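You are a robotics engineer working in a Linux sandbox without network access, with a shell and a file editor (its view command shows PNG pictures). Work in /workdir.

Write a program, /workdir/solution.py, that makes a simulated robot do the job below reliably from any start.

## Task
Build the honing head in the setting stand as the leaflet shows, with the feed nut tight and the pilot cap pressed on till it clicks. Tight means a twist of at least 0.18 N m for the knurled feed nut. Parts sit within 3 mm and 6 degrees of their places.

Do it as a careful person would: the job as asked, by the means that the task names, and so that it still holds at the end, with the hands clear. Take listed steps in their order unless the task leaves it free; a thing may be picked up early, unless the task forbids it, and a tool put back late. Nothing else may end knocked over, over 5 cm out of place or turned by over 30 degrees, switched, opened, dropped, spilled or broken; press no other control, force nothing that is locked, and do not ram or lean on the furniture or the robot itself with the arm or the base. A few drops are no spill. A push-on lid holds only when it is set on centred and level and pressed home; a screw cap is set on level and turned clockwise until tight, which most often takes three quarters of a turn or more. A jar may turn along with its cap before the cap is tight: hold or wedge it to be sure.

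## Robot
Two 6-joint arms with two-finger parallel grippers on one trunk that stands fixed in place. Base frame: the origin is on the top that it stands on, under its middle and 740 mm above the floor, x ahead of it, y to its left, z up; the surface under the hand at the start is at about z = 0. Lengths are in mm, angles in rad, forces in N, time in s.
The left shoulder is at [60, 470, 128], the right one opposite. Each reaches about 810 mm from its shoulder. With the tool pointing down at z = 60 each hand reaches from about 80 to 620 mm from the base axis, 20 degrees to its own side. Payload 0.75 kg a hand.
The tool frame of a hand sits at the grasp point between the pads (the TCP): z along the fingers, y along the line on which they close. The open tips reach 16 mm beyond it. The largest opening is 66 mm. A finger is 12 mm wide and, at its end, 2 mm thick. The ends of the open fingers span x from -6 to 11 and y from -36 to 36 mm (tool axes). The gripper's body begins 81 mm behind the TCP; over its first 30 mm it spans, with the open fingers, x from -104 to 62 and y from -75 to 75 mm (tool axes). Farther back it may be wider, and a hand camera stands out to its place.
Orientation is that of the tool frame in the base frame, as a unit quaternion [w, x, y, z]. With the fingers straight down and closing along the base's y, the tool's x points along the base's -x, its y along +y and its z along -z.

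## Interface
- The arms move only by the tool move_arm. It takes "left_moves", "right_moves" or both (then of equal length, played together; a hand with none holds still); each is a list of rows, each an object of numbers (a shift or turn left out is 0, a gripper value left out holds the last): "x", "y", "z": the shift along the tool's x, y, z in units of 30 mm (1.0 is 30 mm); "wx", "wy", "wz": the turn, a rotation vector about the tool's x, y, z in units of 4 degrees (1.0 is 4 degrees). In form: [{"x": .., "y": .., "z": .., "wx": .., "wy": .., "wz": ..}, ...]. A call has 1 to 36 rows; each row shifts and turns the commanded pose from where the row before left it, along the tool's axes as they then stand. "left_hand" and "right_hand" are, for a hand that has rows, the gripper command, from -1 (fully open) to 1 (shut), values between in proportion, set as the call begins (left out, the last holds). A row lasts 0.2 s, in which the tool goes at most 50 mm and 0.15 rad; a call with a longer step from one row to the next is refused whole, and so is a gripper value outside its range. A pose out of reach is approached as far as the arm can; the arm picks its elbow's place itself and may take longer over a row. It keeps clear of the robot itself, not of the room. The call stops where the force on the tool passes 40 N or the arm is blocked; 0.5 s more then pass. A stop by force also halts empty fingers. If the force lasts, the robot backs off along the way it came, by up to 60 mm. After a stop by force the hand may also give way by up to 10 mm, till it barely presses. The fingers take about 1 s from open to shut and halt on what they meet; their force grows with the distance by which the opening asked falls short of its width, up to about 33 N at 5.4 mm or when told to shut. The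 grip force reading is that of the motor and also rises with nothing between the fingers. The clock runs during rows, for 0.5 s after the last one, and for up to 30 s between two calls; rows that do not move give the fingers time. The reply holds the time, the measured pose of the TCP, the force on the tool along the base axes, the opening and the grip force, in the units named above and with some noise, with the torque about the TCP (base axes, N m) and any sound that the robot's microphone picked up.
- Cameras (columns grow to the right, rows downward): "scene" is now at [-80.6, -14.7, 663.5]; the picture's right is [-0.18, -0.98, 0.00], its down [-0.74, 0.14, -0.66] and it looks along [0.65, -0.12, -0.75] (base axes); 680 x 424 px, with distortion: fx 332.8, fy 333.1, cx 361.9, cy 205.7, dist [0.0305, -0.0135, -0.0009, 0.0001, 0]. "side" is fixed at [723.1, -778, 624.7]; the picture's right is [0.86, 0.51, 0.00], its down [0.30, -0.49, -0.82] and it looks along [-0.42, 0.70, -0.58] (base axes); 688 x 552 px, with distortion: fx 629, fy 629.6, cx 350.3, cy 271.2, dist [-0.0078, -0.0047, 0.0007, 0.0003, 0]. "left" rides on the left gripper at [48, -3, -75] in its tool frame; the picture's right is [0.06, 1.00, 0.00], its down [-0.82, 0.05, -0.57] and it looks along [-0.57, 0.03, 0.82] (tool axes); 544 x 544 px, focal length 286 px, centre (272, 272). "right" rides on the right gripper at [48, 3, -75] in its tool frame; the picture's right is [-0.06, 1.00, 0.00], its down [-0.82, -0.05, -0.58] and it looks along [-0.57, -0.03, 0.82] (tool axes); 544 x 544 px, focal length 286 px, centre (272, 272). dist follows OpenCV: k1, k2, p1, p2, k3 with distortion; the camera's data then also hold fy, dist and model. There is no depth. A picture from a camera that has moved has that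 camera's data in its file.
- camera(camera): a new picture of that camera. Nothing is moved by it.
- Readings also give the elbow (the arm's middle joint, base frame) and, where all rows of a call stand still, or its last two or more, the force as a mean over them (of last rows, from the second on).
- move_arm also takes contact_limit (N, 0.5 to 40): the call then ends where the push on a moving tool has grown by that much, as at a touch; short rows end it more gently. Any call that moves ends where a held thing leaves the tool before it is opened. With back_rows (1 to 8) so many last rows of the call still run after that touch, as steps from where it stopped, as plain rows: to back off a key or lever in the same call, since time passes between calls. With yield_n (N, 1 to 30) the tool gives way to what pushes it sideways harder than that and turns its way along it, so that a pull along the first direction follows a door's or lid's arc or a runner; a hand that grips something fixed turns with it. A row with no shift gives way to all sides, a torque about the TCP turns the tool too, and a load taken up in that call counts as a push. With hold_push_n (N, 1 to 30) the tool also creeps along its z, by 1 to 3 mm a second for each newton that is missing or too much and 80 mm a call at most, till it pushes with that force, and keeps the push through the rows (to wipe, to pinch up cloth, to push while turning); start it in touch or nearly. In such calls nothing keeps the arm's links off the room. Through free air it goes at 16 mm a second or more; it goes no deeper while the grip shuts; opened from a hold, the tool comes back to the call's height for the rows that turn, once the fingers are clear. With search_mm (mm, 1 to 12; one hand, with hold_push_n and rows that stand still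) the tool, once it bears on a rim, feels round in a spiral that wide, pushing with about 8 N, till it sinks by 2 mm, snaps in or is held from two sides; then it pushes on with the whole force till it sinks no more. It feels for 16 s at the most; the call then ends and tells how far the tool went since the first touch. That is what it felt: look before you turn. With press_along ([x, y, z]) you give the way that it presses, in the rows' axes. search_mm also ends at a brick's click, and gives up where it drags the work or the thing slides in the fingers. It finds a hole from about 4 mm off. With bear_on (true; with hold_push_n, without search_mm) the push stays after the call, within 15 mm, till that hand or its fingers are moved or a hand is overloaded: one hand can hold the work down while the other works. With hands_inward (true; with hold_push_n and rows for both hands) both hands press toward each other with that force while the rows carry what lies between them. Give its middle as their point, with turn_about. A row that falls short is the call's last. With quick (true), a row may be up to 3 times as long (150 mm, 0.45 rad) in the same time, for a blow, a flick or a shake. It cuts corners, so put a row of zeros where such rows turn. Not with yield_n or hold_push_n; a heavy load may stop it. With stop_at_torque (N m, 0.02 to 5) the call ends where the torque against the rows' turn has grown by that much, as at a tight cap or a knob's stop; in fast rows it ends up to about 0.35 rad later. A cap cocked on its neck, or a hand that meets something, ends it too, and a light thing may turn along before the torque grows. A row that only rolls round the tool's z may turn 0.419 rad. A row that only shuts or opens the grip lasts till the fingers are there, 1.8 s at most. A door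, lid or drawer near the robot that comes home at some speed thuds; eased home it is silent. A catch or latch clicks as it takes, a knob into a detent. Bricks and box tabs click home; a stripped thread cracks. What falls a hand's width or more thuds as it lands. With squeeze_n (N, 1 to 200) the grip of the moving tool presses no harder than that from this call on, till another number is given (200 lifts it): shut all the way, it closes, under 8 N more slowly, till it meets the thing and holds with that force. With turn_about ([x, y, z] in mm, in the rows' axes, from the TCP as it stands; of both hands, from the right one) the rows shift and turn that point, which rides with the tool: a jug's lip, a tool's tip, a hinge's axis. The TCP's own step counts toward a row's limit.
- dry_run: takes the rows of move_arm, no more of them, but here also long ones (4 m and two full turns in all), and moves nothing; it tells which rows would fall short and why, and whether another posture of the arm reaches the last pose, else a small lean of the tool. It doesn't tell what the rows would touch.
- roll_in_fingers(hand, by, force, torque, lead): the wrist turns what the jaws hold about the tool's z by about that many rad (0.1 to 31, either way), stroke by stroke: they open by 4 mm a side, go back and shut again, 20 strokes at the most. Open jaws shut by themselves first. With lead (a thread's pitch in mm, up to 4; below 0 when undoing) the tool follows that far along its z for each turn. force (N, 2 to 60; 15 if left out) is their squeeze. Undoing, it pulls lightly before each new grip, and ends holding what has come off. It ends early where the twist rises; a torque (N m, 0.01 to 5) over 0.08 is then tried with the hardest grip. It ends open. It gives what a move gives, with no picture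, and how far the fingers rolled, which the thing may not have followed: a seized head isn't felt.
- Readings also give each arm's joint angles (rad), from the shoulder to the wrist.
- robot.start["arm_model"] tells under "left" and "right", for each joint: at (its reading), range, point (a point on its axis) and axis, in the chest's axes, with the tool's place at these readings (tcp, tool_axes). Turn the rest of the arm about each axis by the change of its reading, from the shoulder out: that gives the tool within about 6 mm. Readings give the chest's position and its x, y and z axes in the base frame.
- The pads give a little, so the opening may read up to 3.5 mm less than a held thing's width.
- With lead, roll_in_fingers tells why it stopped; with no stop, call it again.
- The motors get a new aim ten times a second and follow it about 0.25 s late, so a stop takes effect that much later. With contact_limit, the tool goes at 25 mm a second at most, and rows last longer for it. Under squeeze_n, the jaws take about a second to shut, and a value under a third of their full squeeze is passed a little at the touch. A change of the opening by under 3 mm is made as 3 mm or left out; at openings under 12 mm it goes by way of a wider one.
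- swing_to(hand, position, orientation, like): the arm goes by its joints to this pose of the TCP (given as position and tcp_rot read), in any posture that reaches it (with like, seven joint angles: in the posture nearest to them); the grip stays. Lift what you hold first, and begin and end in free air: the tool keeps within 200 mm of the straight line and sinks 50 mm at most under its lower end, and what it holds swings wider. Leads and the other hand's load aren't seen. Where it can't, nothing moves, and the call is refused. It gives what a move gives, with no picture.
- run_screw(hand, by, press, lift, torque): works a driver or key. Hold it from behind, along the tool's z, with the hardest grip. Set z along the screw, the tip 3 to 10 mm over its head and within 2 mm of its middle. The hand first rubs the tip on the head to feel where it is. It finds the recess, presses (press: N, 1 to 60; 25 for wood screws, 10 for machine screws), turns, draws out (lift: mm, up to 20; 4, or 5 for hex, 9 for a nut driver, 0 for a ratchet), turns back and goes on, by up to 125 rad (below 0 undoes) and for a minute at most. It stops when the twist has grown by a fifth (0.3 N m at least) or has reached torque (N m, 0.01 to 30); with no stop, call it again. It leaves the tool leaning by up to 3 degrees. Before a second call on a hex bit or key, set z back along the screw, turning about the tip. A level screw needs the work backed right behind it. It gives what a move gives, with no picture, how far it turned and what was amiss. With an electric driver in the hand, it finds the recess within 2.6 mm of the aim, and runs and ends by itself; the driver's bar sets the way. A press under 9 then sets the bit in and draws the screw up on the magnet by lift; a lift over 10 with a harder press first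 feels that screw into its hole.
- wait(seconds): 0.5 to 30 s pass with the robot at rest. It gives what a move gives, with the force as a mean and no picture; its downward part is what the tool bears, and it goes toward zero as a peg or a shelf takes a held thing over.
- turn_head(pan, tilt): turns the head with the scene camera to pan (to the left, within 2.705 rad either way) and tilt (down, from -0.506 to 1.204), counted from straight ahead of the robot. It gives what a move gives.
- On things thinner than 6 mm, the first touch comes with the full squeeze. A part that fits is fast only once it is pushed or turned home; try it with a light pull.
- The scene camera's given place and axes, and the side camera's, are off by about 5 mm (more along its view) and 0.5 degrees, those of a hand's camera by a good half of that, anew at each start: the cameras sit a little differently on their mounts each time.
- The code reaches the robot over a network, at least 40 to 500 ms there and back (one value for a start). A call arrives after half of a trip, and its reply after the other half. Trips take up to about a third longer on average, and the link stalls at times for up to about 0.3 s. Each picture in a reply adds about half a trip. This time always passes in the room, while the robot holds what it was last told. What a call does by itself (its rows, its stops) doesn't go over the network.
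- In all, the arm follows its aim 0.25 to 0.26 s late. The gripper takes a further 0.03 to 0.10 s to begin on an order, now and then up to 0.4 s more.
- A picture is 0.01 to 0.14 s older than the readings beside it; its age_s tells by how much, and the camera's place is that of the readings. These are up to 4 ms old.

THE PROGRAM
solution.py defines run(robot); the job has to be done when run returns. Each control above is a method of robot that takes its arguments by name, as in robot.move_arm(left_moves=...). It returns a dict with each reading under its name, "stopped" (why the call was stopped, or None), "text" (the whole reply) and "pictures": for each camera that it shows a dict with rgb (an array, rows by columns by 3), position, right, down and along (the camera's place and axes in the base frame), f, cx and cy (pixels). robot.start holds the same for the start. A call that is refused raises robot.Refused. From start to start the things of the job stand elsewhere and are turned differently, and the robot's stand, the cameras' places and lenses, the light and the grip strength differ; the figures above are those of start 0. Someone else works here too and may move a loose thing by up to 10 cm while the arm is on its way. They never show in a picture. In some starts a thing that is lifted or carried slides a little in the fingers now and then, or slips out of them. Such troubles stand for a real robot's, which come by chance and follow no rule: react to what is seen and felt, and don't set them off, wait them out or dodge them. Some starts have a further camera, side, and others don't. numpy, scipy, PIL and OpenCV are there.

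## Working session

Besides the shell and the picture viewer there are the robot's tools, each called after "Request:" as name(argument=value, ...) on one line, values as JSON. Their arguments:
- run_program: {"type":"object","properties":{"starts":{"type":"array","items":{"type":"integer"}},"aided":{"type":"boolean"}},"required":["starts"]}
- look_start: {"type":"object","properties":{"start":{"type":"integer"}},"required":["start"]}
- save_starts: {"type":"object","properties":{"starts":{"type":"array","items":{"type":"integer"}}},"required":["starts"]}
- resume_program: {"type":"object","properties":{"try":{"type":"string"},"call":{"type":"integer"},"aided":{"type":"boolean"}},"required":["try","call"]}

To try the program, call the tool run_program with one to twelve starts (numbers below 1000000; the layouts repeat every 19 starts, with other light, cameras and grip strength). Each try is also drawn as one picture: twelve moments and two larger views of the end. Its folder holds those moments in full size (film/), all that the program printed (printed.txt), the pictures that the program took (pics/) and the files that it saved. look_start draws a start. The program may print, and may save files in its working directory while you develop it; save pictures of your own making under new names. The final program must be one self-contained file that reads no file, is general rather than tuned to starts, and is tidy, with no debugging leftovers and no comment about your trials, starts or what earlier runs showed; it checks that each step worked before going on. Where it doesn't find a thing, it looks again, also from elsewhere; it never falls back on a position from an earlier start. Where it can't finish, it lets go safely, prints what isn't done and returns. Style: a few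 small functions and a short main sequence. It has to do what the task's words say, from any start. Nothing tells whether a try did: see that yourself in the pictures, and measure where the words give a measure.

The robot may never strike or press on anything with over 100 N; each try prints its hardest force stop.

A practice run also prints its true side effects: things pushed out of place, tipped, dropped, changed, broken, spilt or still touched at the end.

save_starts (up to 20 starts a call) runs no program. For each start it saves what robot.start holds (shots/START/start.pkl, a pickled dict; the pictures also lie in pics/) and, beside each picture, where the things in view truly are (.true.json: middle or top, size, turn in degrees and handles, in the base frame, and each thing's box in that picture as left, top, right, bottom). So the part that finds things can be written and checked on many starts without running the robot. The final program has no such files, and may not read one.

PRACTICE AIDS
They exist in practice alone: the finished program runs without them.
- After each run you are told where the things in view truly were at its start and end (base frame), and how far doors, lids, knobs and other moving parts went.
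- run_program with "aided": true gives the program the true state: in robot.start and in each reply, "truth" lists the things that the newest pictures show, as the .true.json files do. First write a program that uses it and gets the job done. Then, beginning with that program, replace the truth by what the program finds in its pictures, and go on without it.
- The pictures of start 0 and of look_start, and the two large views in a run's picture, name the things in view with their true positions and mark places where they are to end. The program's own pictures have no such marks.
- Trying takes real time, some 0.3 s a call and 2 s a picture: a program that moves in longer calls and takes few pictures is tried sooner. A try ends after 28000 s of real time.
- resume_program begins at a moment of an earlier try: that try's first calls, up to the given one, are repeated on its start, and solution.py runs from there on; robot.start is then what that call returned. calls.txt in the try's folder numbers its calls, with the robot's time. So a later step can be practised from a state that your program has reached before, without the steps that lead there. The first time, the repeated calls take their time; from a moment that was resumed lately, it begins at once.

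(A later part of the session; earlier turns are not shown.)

View /workdir/pics/m1.png

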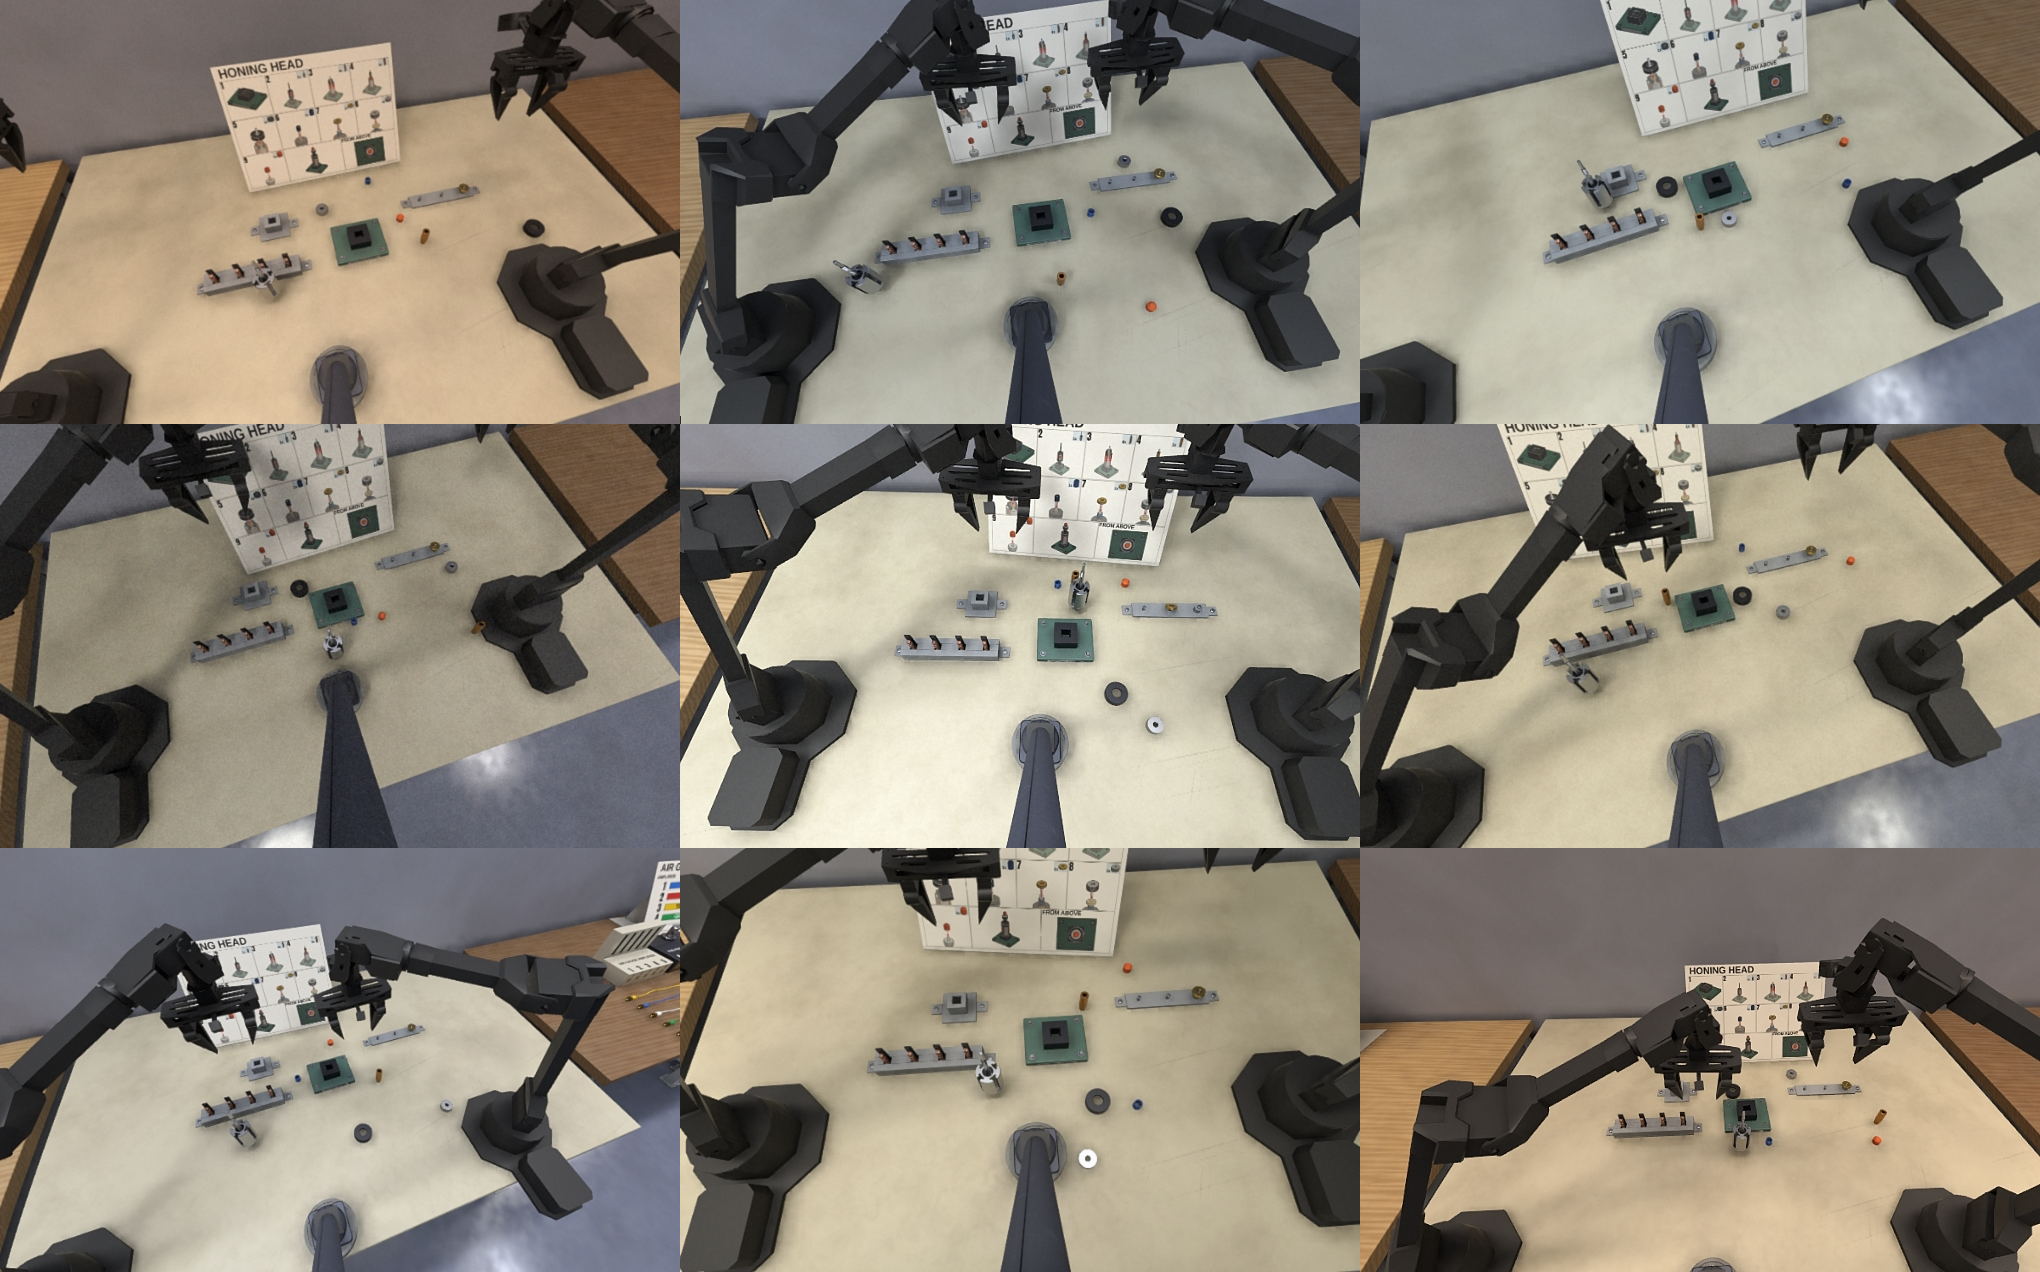

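View /workdir/pics/m2.png

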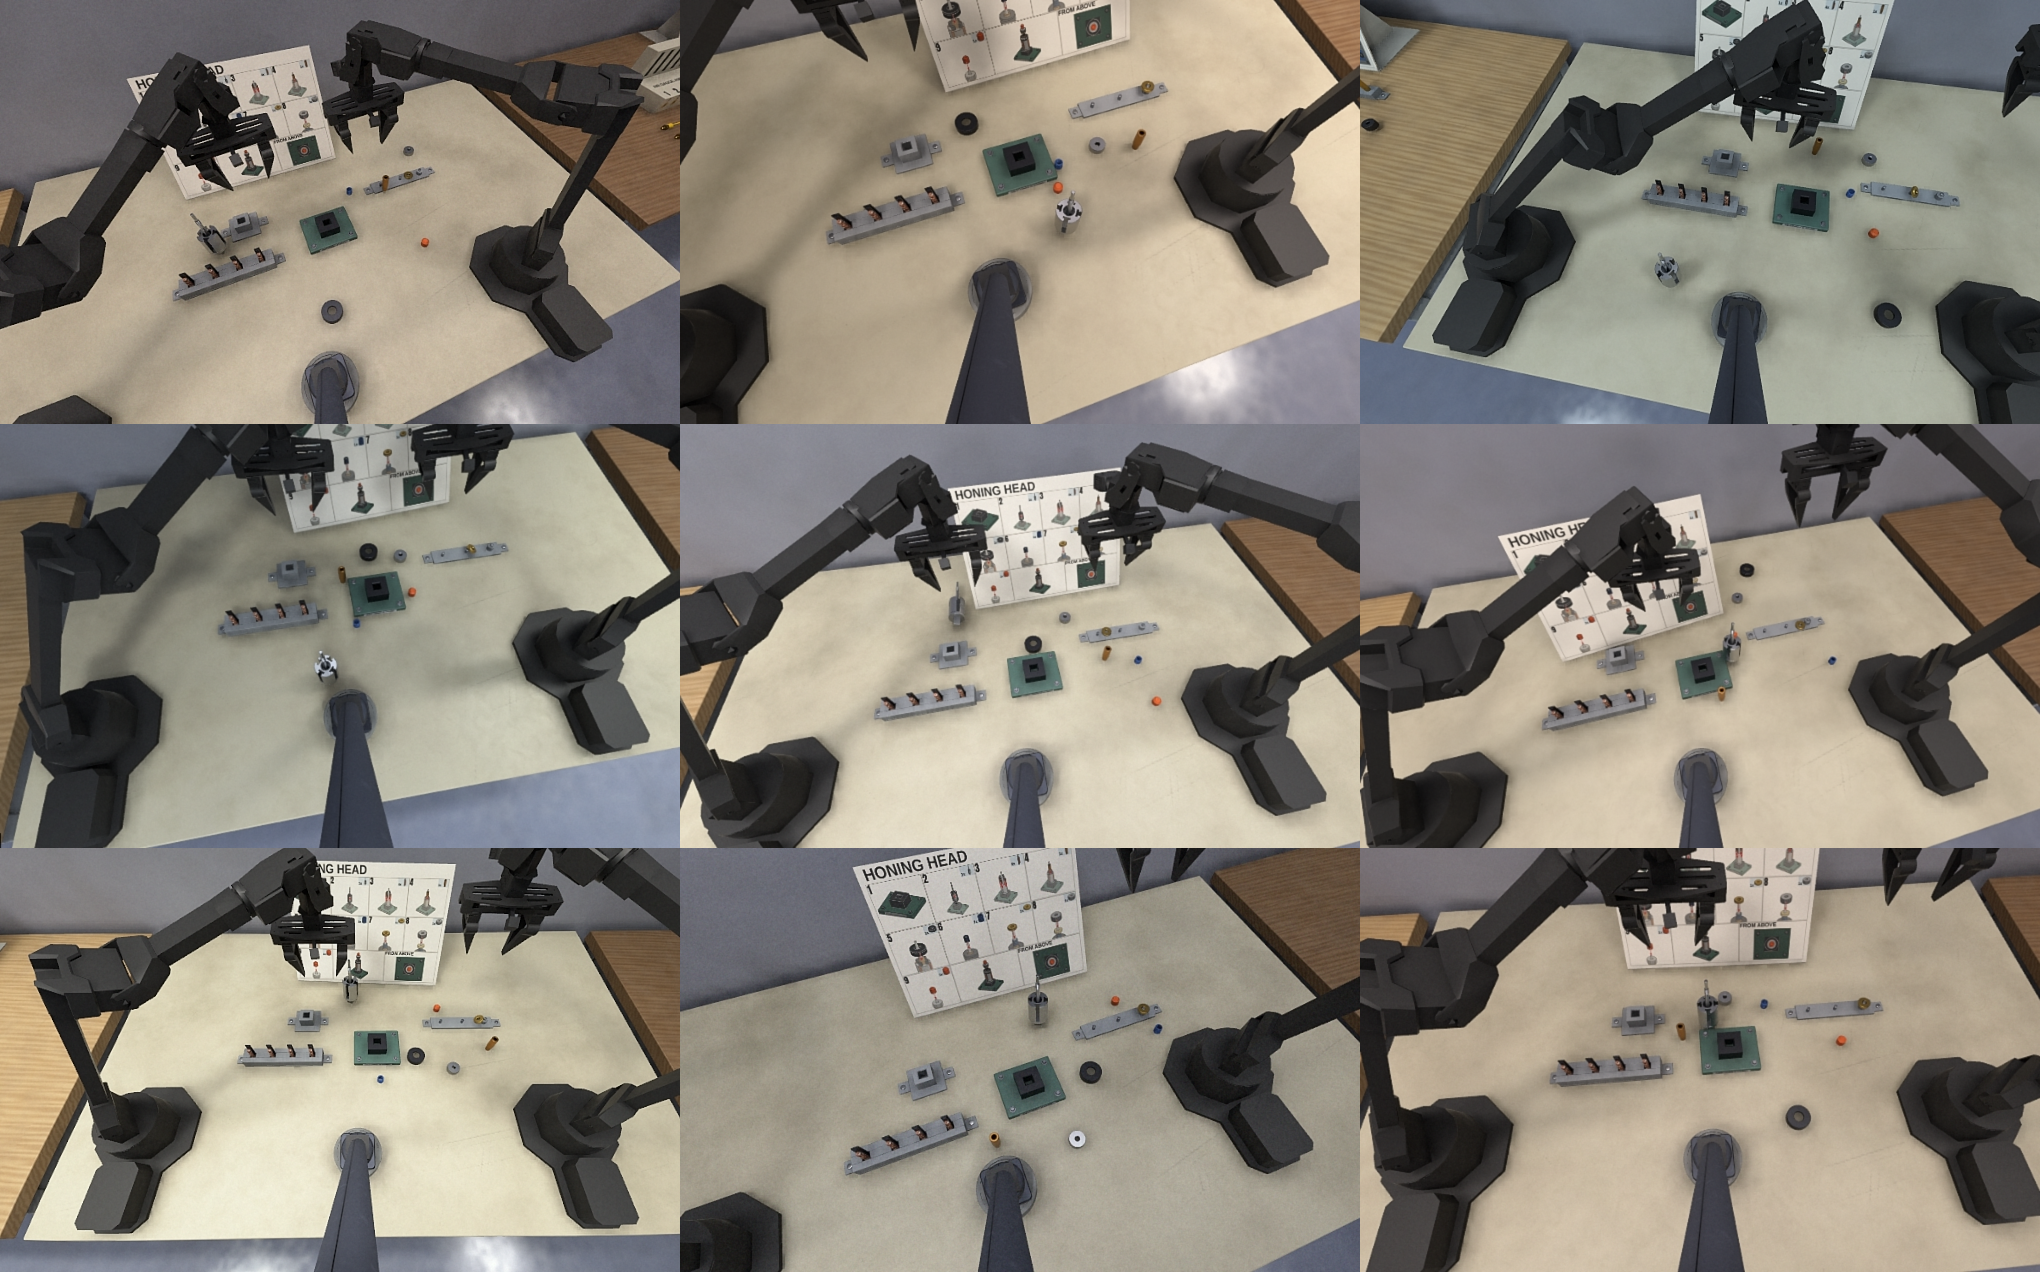

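```bash
mkdir -p /workdir/dev; cd /workdir; cat > dev/lib0.py <<'EOF'
import numpy as np, cv2, pickle, time
from scipy.spatial.transform import Rotation as Rot
np.set_printoptions(precision=2, suppress=True, linewidth=170)
def q2R(q): return Rot.from_quat([q[1],q[2],q[3],q[0]]).as_matrix()
def R2q(R):
    q=Rot.from_matrix(R).as_quat(); return [float(q[3]),float(q[0]),float(q[1]),float(q[2])]
def rv(v): return Rot.from_rotvec(v).as_matrix()
def lg(R): return Rot.from_matrix(R).as_rotvec()
DOWN=np.diag([-1.,1,-1])
def down(yaw=0,pitch=0): return rv([0,0,np.radians(yaw)])@rv([0,-np.radians(pitch),0])@DOWN
class Bot:
    def __init__(s,robot):
        s.r=robot; s.last=robot.start; s.log=[]
    def pose(s,h): return np.array(s.last[h+'_position']),q2R(s.last[h+'_tcp_rot'])
    def call(s,name,**kw):
        r=getattr(s.r,name)(**kw)
        if 'left_position' in r: s.last=r
        return r
    def rows(s,p0,R0,p1,R1,step=30,ang=0.12):
        w=lg(R0.T@R1); n=int(max(1,np.ceil(np.linalg.norm(p1-p0)/step),np.ceil(np.linalg.norm(w)/ang)))
        out=[];R=R0
        for i in range(n):
            d=R.T@(p1-p0)/n/30; a=np.degrees(w/n)/4
            out.append(dict(x=d[0],y=d[1],z=d[2],wx=a[0],wy=a[1],wz=a[2])); R=R@rv(w/n)
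        return [{k:float(v) for k,v in o.items()} for o in out]
    def go(s,h,p,R,step=30,**kw):
        p0,R0=s.pose(h); rows=s.rows(p0,R0,np.array(p,float),R,step)
        for i in range(0,len(rows),36):
            r=s.call('move_arm',**{h+'_moves':rows[i:i+36]},**kw)
        p1,R1=s.pose(h)
        print('go',h,np.array(p),'err',p1-p,np.degrees(lg(R1@R.T)),'F',r[h+'_ft_force'],r['stopped'],'t',r['time'],list(r.get('pictures',{})))
        return r
    def snap(s,cam,name):
        r=s.r.camera(camera=cam)
        pic=r['pictures'][cam]
        s.log.append(dict(name=name,cam=cam,pic=pic,state={k:v for k,v in s.last.items() if k not in('pictures',)},truth=r.get('truth')))
        return r
    def save(s):
        pickle.dump(s.log,open('log.pkl','wb'))
EOF
cat > dev/e1.py <<'EOF'
def run(robot):
    b=Bot(robot)
    print(robot.start.get('truth'))
    r=b.go('left',[330,300,250],down(0))
    print(r['text']); print(r.keys())
    r=b.snap('scene','s'); print(r['text'], r.keys())
    L=[t for t in robot.start['truth']['things'] if t['name']=='leaflet'][0] if isinstance(robot.start['truth'],dict) else [t for t in robot.start['truth'] if t['name']=='leaflet'][0]
    c=np.array(L['centre']); yaw=L['yaw']+90
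    Rz=rv([0,0,np.radians(yaw)])
    n=Rz@np.array([-0.81,0,0.59]); u=Rz@np.array([0.59,0,0.81]); l=Rz@np.array([0,1,0])
    R=down(yaw,19)
    for (a,bb) in [(0,0),(90,130),(90,0),(90,-130),(10,-130),(10,0),(10,130),(-60,130),(-60,0),(-60,-130)]:
        d=230 if (a,bb)==(0,0) else 135
        cam=c+n*d+u*(a+25)+l*bb
        p=cam-R@np.array([48,3,-75])
        b.go('right',p,R); b.snap('right','leaf')
    b.save()
EOF
cat dev/lib0.py dev/e1.py > solution.py
```

```text
(no output)
```

Request:
run_program(starts=[2], aided=true)

```text
start 2: the program ran to its end; ended at 23 s after 22 calls; force stops 0; side effects: none; picture: runs/002_start2/film.png
truly, at the start (base frame, mm): head body middle [126.0, 300.0, 78.0], turned -11.0 degrees; honing stone middle [190.0, 265.0, 37.0], turned 180.0 degrees; honing stone middle [190.0, 215.0, 37.0], turned 180.0 degrees; honing stone middle [190.0, 165.0, 37.0], turned 180.0 degrees; honing stone middle [190.0, 115.0, 37.0], turned 180.0 degrees; expander cone middle [78.0, -70.0, 25.0], turned -31.0 degrees; retaining cup middle [188.0, -344.0, 8.0], turned -163.0 degrees; feed spring middle [225.0, -166.0, 9.0], turned 53.0 degrees; thrust washer middle [300.0, -350.0, 21.0], turned -90.0 degrees; knurled feed nut middle [357.0, -282.0, 7.0], turned -20.0 degrees; pilot cap middle [4.0, -237.0, 9.0], turned 8.0 degrees; leaflet middle [528.0, -55.0, 133.0], turned -85.0 degrees
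truly, at the end (base frame, mm): head body middle [126.0, 300.0, 78.0], turned -11.0 degrees; honing stone middle [190.0, 265.0, 37.0], turned 180.0 degrees; honing stone middle [190.0, 215.0, 37.0], turned 180.0 degrees; honing stone middle [190.0, 165.0, 37.0], turned 180.0 degrees; honing stone middle [190.0, 115.0, 37.0], turned 180.0 degrees; expander cone middle [78.0, -70.0, 25.0], turned -31.0 degrees; retaining cup middle [188.0, -344.0, 8.0], turned -163.0 degrees; feed spring middle [225.0, -166.0, 9.0], turned 53.0 degrees; thrust washer middle [300.0, -350.0, 21.0], turned -90.0 degrees; knurled feed nut middle [357.0, -282.0, 7.0], turned -20.0 degrees; pilot cap middle [4.0, -237.0, 9.0], turned 8.0 degrees; leaflet middle [528.0, -55.0, 133.0], turned -85.0 degrees
 -3.1 -0.6] [-0.46  0.   -0.11] F [4.9, -3.7, 2.0] None t 2.5 []
time: 2.5
left_position: [331.6, 296.9, 249.4]
left_tcp_rot: [0.0, 0.001, 1.0, -0.004]
left_ft_force: [4.9, -3.7, 2.0]
left_torque: [-0.02, -0.07, 0.12]
left_opening: 66.1
left_grasp_force: 0.0
left_joint angles: [0.562, -0.124, 0.0, 1.642, 0.009, 1.62, 0.562]
left_elbow: [78.0, 458.1, 433.0]
right_position: [347.8, -231.5, 223.0]
right_tcp_rot: [-0.006, -0.002, 1.0, -0.006]
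right_ft_force: [0.7, 1.6, 1.0]
right_torque: [0.0, 0.08, 0.02]
right_opening: 66.1
right_grasp_force: 0.0
right_joint angles: [0.693, 0.059, 0.0, 1.515, -0.002, 1.585, 0.689]
right_elbow: [119.0, -421.1, 423.9]
left joints allow a turn about the tool's z of: [3.491, -2.443]
chest position: [0.1, -0.2, 128.0]
chest axes: [[1.0, 0.0, 0.0], [0.0, 1.0, 0.0], [0.0, 0.0, 1.0]]
head pan, tilt: [-0.148, 1.065]
dict_keys(['stopped', 'text', 'time', 'left_position', 'left_tcp_rot', 'left_ft_force', 'left_torque', 'left_opening', 'left_grasp_force', 'left_joint angles', 'left_elbow', 'right_position', 'right_tcp_rot', 'right_ft_force', 'right_torque', 'right_opening', 'right_grasp_force', 'right_joint angles', 'right_elbow', "left joints allow a turn about the tool's z of", 'chest position', 'chest axes', 'head pan, tilt', 'truth', 'pictures'])
taken dict_keys(['stopped', 'text', 'taken', 'truth', 'pictures'])
go right [426.9  -66.86 233.66] err [ 1.5  -5.04 -3.66] [-0.39  0.55 -0.06] F [-7.3, -9.5, -5.2] None t 5.2 []
go right [545.13  73.98 250.51] err [ -98.43 -120.98  -17.31] [-0.3   0.21 -0.52] F [-4.5, -5.9, -2.7] None t 7.0 []
go right [556.46 -55.52 250.51] err [-109.46    9.42  -17.81] [-0.35  0.21 -0.18] F [-4.0, -5.3, 0.0] None t 8.3 []
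go right [ 567.79 -185.03  250.51] err [-16.09  18.73  -3.11] [ 0.21  0.24 -0.08] F [-3.7, -2.6, -1.7] None t 10.9 []
go right [ 520.77 -189.14  185.71] err [-0.37  1.94 -8.61] [-0.09  0.79  0.92] F [9.5, 6.7, 1.9] None t 12.9 []
go right [509.44 -59.64 185.71] err [  2.16 -14.36  10.79] [-0.12 -0.84 -0.61] F [-4.3, -4.9, -0.8] None t 15.3 []
go right [498.11  69.87 185.71] err [  14.59 -141.87    2.39] [-0.33 -0.6  -0.76] F [5.0, 3.8, 1.7] None t 16.8 []
go right [456.96  66.27 129.01] err [  49.24 -130.27   58.39] [-0.27 -0.73 -0.4 ] F [-3.1, -4.2, -2.5] None t 18.2 []
go right [468.29 -63.24 129.01] err [ 3.61  3.94 -7.11] [-0.24  0.22 -0.16] F [8.5, 9.8, 1.2] None t 20.1 []
go right [ 479.62 -192.74  129.01] err [-2.12 -0.06  2.39] [ 0.38 -0.12 -0.29] F [6.6, 5.7, 0.0] None t 22.4 []
```

```bash
cd /workdir; ls -R runs/002_start2 | head -60; head -c 1500 runs/002_start2/printed.txt; cat runs/002_start2/calls.txt | cut -c1-200 | head
```

```text
runs/002_start2:
calls.txt
film
film.png
log.pkl
pics
printed.txt
solution.py

runs/002_start2/film:
00_0s.png
01_0s.png
02_3s.png
03_3s.png
04_8s.png
05_8s.png
06_15s.png
07_15s.png
08_20s.png
09_20s.png
10_23s.png
11_23s.png

runs/002_start2/pics:
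000_left.json
000_left.png
000_right.json
000_right.png
000_scene.json
000_scene.png
000_side.json
000_side.png
002_scene.json
002_scene.png
004_right.json
004_right.png
006_right.json
006_right.png
009_right.json
009_right.png
011_right.json
011_right.png
013_right.json
013_right.png
016_right.json
016_right.png
018_right.json
018_right.png
020_right.json
020_right.png
022_right.json
022_right.png
025_right.json
025_right.png
[{'name': 'head body', 'centre': [126.0, 300.0, 78.0], 'size': [42.0, 42.0, 156.0], 'yaw': -11.0, 'tilt': 0, 'foot_top_z': [0.0, 156.0]}, {'name': 'honing stone', 'centre': [190.0, 265.0, 37.0], 'size': [12.0, 12.0, 62.0], 'yaw': 180.0, 'tilt': 0, 'foot_top_z': [6.0, 68.0]}, {'name': 'honing stone', 'centre': [190.0, 215.0, 37.0], 'size': [12.0, 12.0, 62.0], 'yaw': 180.0, 'tilt': 0, 'foot_top_z': [6.0, 68.0]}, {'name': 'honing stone', 'centre': [190.0, 165.0, 37.0], 'size': [12.0, 12.0, 62.0], 'yaw': 180.0, 'tilt': 0, 'foot_top_z': [6.0, 68.0]}, {'name': 'honing stone', 'centre': [190.0, 115.0, 37.0], 'size': [12.0, 12.0, 62.0], 'yaw': 180.0, 'tilt': 0, 'foot_top_z': [6.0, 68.0]}, {'name': 'expander cone', 'centre': [78.0, -70.0, 25.0], 'size': [17.0, 17.0, 50.0], 'yaw': -31.0, 'tilt': 0, 'foot_top_z': [0.0, 50.0]}, {'name': 'retaining cup', 'centre': [188.0, -344.0, 8.0], 'size': [45.0, 45.0, 16.0], 'yaw': -163.0, 'tilt': 0, 'foot_top_z': [0.0, 16.0]}, {'name': 'feed spring', 'centre': [225.0, -166.0, 9.0], 'size': [16.0, 16.0, 18.0], 'yaw': 53.0, 'tilt': 0, 'foot_top_z': [0.0, 18.0]}, {'name': 'thrust washer', 'centre': [300.0, -350.0, 21.0], 'size': [26.0, 26.0, 6.0], 'yaw': -90.0, 'tilt': 0, 'foot_top_z': [18.0, 24.0]}, {'name': 'knurled feed nut', 'centre': [357.0, -282.0, 7.0], 'size': [32.0, 32.0, 14.0], 'yaw': -20.0, 'tilt': 0, 'foot_top_z':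 [0.0, 14.0]}, {'name': 'pilot cap', 'centre': [4.0, -237.0, 9.0], 'size': [18.0, 18.0, 18.0], 'yaw': 8.0, 'tilt': 0, 'foot_top_z1 2.5 s move_arm
2 2.8 s camera
3 5.2 s move_arm
4 5.5 s camera
5 7.0 s move_arm
6 7.2 s camera
7 8.3 s move_arm
8 8.6 s camera
9 10.9 s move_arm
10 11.2 s camera
```

View /workdir/runs/002_start2/film.png

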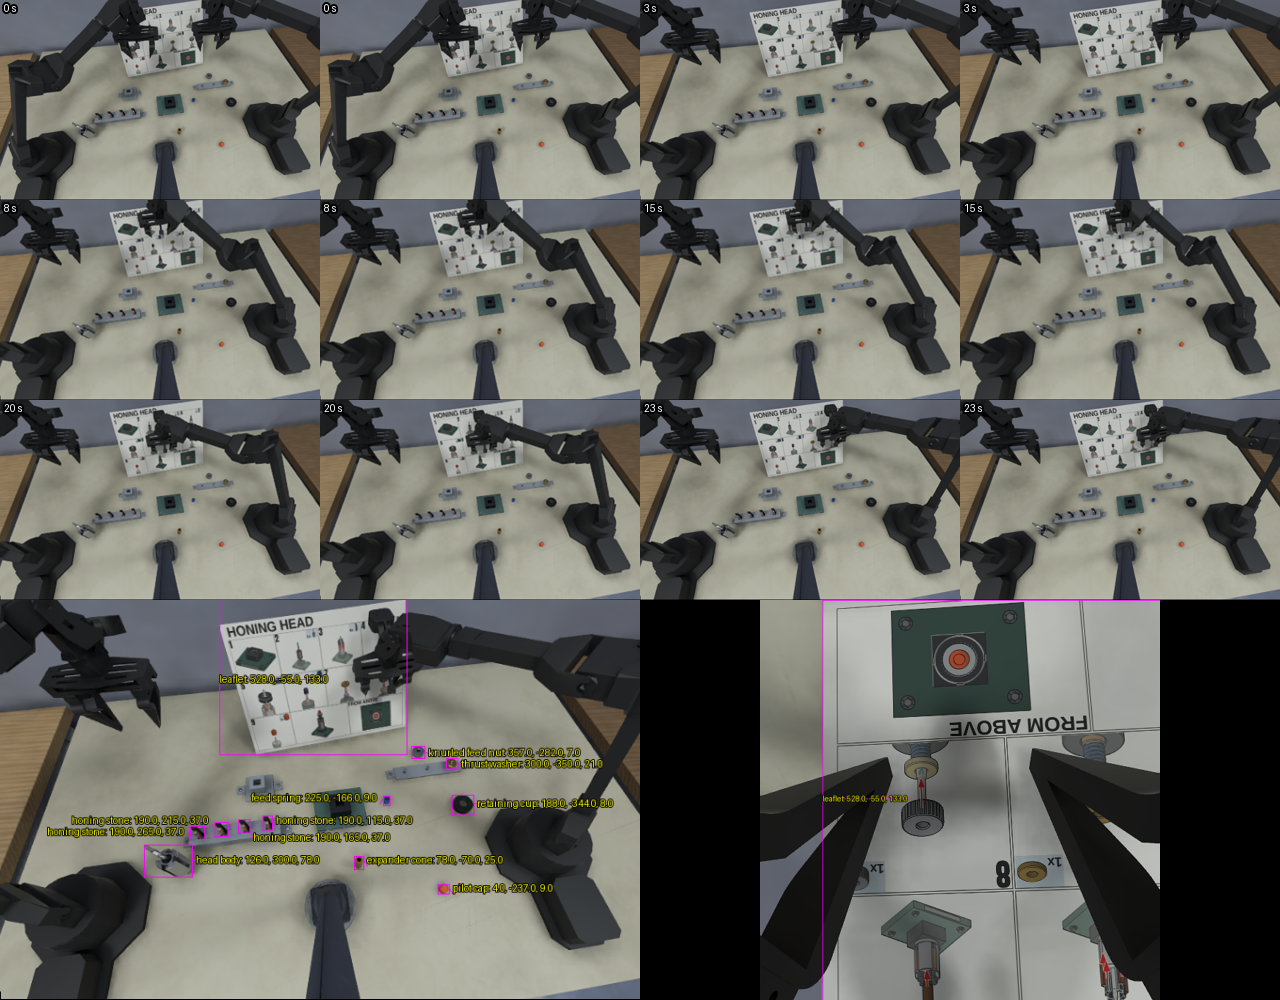

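```bash
cd /workdir; python3 -c "
import cv2,numpy as np,glob
fs=sorted(glob.glob('runs/002_start2/pics/*_right.png'))[1:]
ims=[cv2.imread(f)[::-1,::-1] for f in fs]
sel=[ims[i] for i in (0,2,3,4,5,8)]
cv2.imwrite('pics/m1.png',np.vstack([np.hstack(sel[i*3:i*3+3]) for i in range(2)]))
"
```

```text
(no output)
```

View /workdir/pics/m1.png

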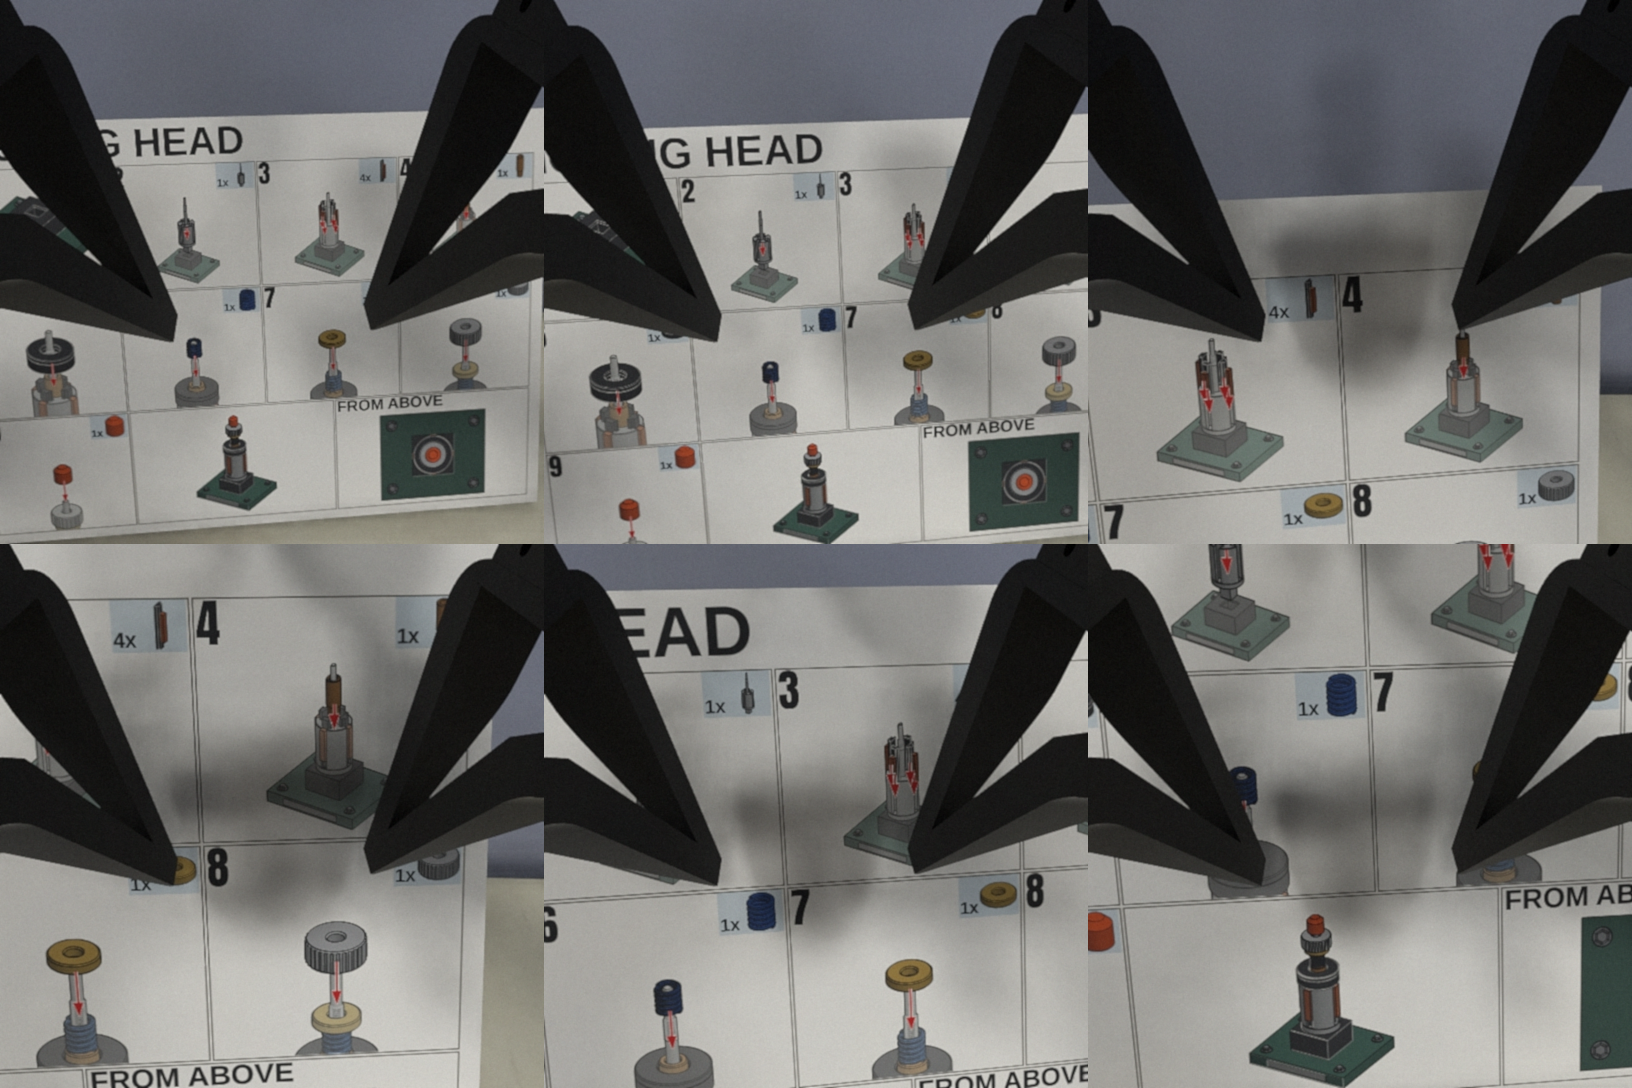

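```bash
cd /workdir; python3 -c "
import cv2,numpy as np
for s in range(19):
    o=[]
    for c in ('left','right','scene'):
        g=cv2.imread(f'shots/{s}/pics/000_{c}.png',0).astype(np.float32)
        a=cv2.GaussianBlur(g,(0,0),0.7); b=cv2.GaussianBlur(g,(0,0),2)
        ga=np.hypot(cv2.Sobel(a,-1,1,0),cv2.Sobel(a,-1,0,1)); gb=np.hypot(cv2.Sobel(b,-1,1,0),cv2.Sobel(b,-1,0,1))
        m=gb>np.percentile(gb,99)
        o.append('%s sharp %.2f bright %3d noise %.1f'%(c,ga[m].mean()/gb[m].mean(),np.percentile(g,80),1.48*np.median(abs(g-a))))
    print(s,' | '.join(o))
"
cat > dev/kin.py <<'EOF'
class Kin:
    def __init__(s,m,chest):
        s.at=np.array(m['at']); s.pt=np.array(m['point'])+chest; s.ax=np.array(m['axis']); s.rng=np.array(m['range'])
        n=np.linalg.norm(s.ax,axis=1); s.ax[n>0]/=n[n>0,None]
        s.tcp=np.array(m['tcp'])+chest; s.R0=Rot.from_matrix(np.array(m['tool_axes']).T).as_matrix()
    def fk(s,q):
        R=np.eye(3); t=np.zeros(3); pts=[];axs=[]
        for j in range(7):
            pts.append(R@s.pt[j]+t); axs.append(R@s.ax[j])
            Rj=rv(s.ax[j]*(q[j]-s.at[j])); t=t+R@(s.pt[j]-Rj@s.pt[j]); R=R@Rj
        return R@s.tcp+t,R@s.R0,np.array(pts),np.array(axs)
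EOF
cat dev/lib0.py dev/kin.py > /tmp/t.py; cat >> /tmp/t.py <<'EOF'
d=pickle.load(open('shots/2/start.pkl','rb'))
L=pickle.load(open('runs/002_start2/log.pkl','rb'))
for h in ('left','right'):
    K=Kin(d['arm_model'][h],np.array([0,0,128.]))
    p,R,pts,axs=K.fk(np.zeros(7)); print(h,p);print(R);print(np.c_[pts,axs]); print(K.rng.T)
for e in L:
    st=e['state']; p,R,_,_=K.fk(st['right_joint angles'])
    print(np.array(st['right_joint angles']),p-st['right_position'],np.degrees(lg(R@q2R(st['right_tcp_rot']).T)))
    pic=e['pic']
    if e['cam']=='right':
        Rt=q2R(st['right_tcp_rot']); print('    ',Rt.T@(pic['position']-st['right_position']),Rt.T@pic['right']*100,Rt.T@pic['down']*100,Rt.T@pic['along']*100)
EOF
python3 /tmp/t.py
```

```text
0 left sharp 1.52 bright 186 noise 0.6 | right sharp 1.78 bright 207 noise 0.7 | scene sharp 1.73 bright 177 noise 0.8
1 left sharp 1.62 bright 190 noise 1.0 | right sharp 1.69 bright 186 noise 1.0 | scene sharp 1.73 bright 183 noise 0.8
2 left sharp 1.84 bright 146 noise 0.8 | right sharp 1.63 bright 146 noise 0.9 | scene sharp 1.84 bright 170 noise 0.7
3 left sharp 1.62 bright 159 noise 0.5 | right sharp 1.56 bright 171 noise 0.5 | scene sharp 1.77 bright 192 noise 0.6
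4 left sharp 1.87 bright 144 noise 1.1 | right sharp 1.53 bright 167 noise 0.8 | scene sharp 1.79 bright 152 noise 1.5
5 left sharp 1.86 bright 170 noise 0.6 | right sharp 1.55 bright 217 noise 1.3 | scene sharp 1.86 bright 221 noise 1.0
6 left sharp 2.02 bright 188 noise 1.0 | right sharp 1.68 bright 184 noise 0.7 | scene sharp 1.83 bright 187 noise 1.1
7 left sharp 1.65 bright 207 noise 1.3 | right sharp 1.90 bright 197 noise 0.7 | scene sharp 1.83 bright 194 noise 0.6
8 left sharp 1.96 bright 181 noise 0.6 | right sharp 1.65 bright 154 noise 0.7 | scene sharp 1.67 bright 187 noise 0.6
9 left sharp 1.76 bright 186 noise 1.4 | right sharp 1.74 bright 184 noise 1.3 | scene sharp 1.88 bright 182 noise 0.6
10 left sharp 1.85 bright 192 noise 0.8 | right sharp 1.76 bright 157 noise 1.4 | scene sharp 1.86 bright 171 noise 1.2
11 left sharp 1.80 bright 168 noise 0.5 | right sharp 1.68 bright 190 noise 1.2 | scene sharp 1.70 bright 189 noise 0.6
12 left sharp 1.77 bright 165 noise 1.0 | right sharp 1.57 bright 141 noise 0.5 | scene sharp 1.85 bright 159 noise 0.8
13 left sharp 1.52 bright 148 noise 0.7 | right sharp 1.75 bright 177 noise 0.5 | scene sharp 1.68 bright 171 noise 0.7
14 left sharp 1.64 bright 166 noise 0.9 | right sharp 1.79 bright 219 noise 0.5 | scene sharp 1.78 bright 204 noise 0.8
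15 left sharp 1.87 bright 167 noise 0.8 | right sharp 1.65 bright 159 noise 0.6 | scene sharp 1.76 bright 185 noise 0.6
16 left sharp 1.61 bright 221 noise 0.5 | right sharp 1.49 bright 219 noise 1.0 | scene sharp 1.90 bright 215 noise 1.1
17 left sharp 1.58 bright 171 noise 1.3 | right sharp 1.73 bright 179 noise 1.0 | scene sharp 1.87 bright 164 noise 1.4
18 left sharp 1.96 bright 205 noise 1.6 | right sharp 1.58 bright 171 noise 1.0 | scene sharp 1.78 bright 182 noise 0.8
left [119.46 469.93 927.82]
[[ 1.  0. -0.]
 [-0.  1. -0.]
 [ 0.  0.  1.]]
[[ 60.   470.    80.     0.     0.    -1.  ]
 [ 60.   470.   128.    -0.     1.     0.  ]
 [ 60.   470.   128.     0.     0.     0.  ]
 [119.54 470.   428.08  -0.     1.     0.  ]
 [119.59 469.98 628.03  -0.    -0.    -1.  ]
 [119.52 470.01 728.06  -0.     1.     0.  ]
 [119.59 470.   832.89  -0.     0.    -1.  ]]
[[-3.05 -1.82  0.    0.03 -3.05 -1.83 -3.05]
 [ 3.05  1.22  0.    3.11  3.05  2.2   3.05]]
right [ 119.39 -469.99  927.76]
[[ 1. -0. -0.]
 [ 0.  1. -0.]
 [ 0.  0.  1.]]
[[  60.   -470.     80.      0.      0.      1.  ]
 [  60.   -470.    128.      0.      1.      0.  ]
 [  60.   -470.    128.      0.      0.      0.  ]
 [ 119.54 -470.01  427.99    0.      1.     -0.  ]
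 [ 119.45 -469.96  627.96    0.     -0.      1.  ]
 [ 119.5  -469.99  728.02    0.      1.      0.  ]
 [ 119.51 -469.96  832.74   -0.     -0.      1.  ]]
[[-3.05 -1.82  0.    0.03 -3.05 -1.83 -3.05]
 [ 3.05  1.22  0.    3.11  3.05  2.2   3.05]]
[ 0.69  0.06  0.    1.51 -0.    1.58  0.69] [ 0.03 -0.09  0.33] [-0.04 -0.04 -0.04]
[ 0.91  0.54  0.    0.81 -0.24  1.57  0.8 ] [-0.02  0.11 -0.18] [-0.    0.02  0.06]
     [ 46.52   2.73 -75.48] [-6.1  99.81  0.12] [-81.38  -4.9  -57.9 ] [-57.79  -3.63  81.53]
[ 0.92  0.81  0.    0.31 -0.25  1.8   0.75] [-0.44 -0.09 -0.75] [-0.11  0.08  0.07]
     [ 47.29   2.34 -75.64] [-6.11 99.82 -0.06] [-81.62  -5.02 -57.56] [-57.45  -3.46  81.77]
[ 0.92  0.83  0.    0.27 -0.25  1.81  0.74] [ 0.12  0.39 -1.07] [ 0.    0.02 -0.02]
     [ 47.     2.57 -75.55] [-6.17 99.81 -0.12] [-81.59  -5.1  -57.6 ] [-57.49  -3.46  81.74]
[ 0.61  0.79  0.    0.29 -0.16  1.77  0.47] [ 0.05 -0.49  0.31] [ 0.   -0.07  0.01]
     [ 47.38   2.56 -75.46] [-5.97 99.82 -0.1 ] [-81.6   -4.94 -57.6 ] [-57.5   -3.35  81.75]
[ 0.61  0.45  0.    1.13 -0.16  1.28  0.53] [ 0.06  0.04 -0.49] [-0.03 -0.01 -0.08]
     [ 47.72   2.69 -75.07] [-6.16 99.81 -0.08] [-81.58  -5.07 -57.6 ] [-57.5   -3.47  81.74]
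[ 0.79  0.9   0.    0.27 -0.23  1.7   0.65] [ 0.6  -0.17 -0.27] [-0.02 -0.04  0.06]
     [ 46.9    2.57 -75.7 ] [-5.97 99.82 -0.11] [-81.64  -4.95 -57.54] [-57.45  -3.35  81.79]
[ 0.8   0.9   0.    0.3  -0.23  1.68  0.66] [0.3  0.19 0.1 ] [ 0.03 -0.07  0.1 ]
     [ 46.96   2.58 -75.62] [-5.99 99.82 -0.15] [-81.62  -4.98 -57.55] [-57.46  -3.32  81.77]
[ 0.81  0.9   0.    0.3  -0.23  1.68  0.68] [ 0.44 -0.53  0.04] [ 0.08 -0.01 -0.07]
     [ 47.15   2.59 -75.64] [-6.2  99.81 -0.14] [-81.59  -5.15 -57.6 ] [-57.49  -3.47  81.75]
[ 0.86  0.68  0.    0.93 -0.24  1.3   0.81] [ 0.3  -0.08 -0.66] [-0.01 -0.01 -0.06]
     [ 47.34   2.73 -75.45] [-6.2  99.81 -0.16] [-81.52  -5.16 -57.69] [-57.59  -3.45  81.67]
[ 0.65  0.33  0.    1.49 -0.2   1.05  0.65] [ 0.44 -0.04 -0.13] [ 0.03  0.03 -0.03]
     [ 47.16   2.56 -75.32] [-5.95 99.83 -0.15] [-81.69  -4.96 -57.46] [-57.38  -3.3   81.84]
```

```bash
cd /workdir; cat > dev/e2.py <<'EOF'
def run(robot):
    b=Bot(robot)
    h='right'
    b.go(h,[300,-150,150],down(0))
    def st(tag,r):
        p,R=b.pose(h); print(tag,p,np.degrees(lg(R@DOWN.T)),'F',r[h+'_ft_force'],'t',r['time'],r['stopped'],np.array(r[h+'_joint angles']).tolist())
    st('w',b.call('wait',seconds=0.5)); st('w',b.call('wait',seconds=1))
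    for i in range(3): st('zero',b.call('move_arm',right_moves=[{}]))
    for ax in 'xz':
      for sg in (1,-1):
        for i in range(8): st(ax+'%+d'%sg,b.call('move_arm',right_moves=[{ax:sg/30},{}]))
    for i in range(2):
      for sg in (1,-1):
        st('y%+d'%(sg*30),b.call('move_arm',right_moves=[{'y':sg},{},{}]))
    print(robot.dry_run(right_moves=[{'y':20}])['text'])
    r=b.call('swing_to',hand=h,position=[300,-150,150],orientation=R2q(DOWN)); st('swing',r)
    r=b.call('swing_to',hand=h,position=[300,-150,150],orientation=R2q(DOWN)); st('swing',r)
    r=b.call('swing_to',hand=h,position=[300,-150,152],orientation=R2q(DOWN)); st('swing',r)
    print(r['text'])
EOF
cat dev/lib0.py dev/e2.py > solution.py
```

```text
(no output)
```

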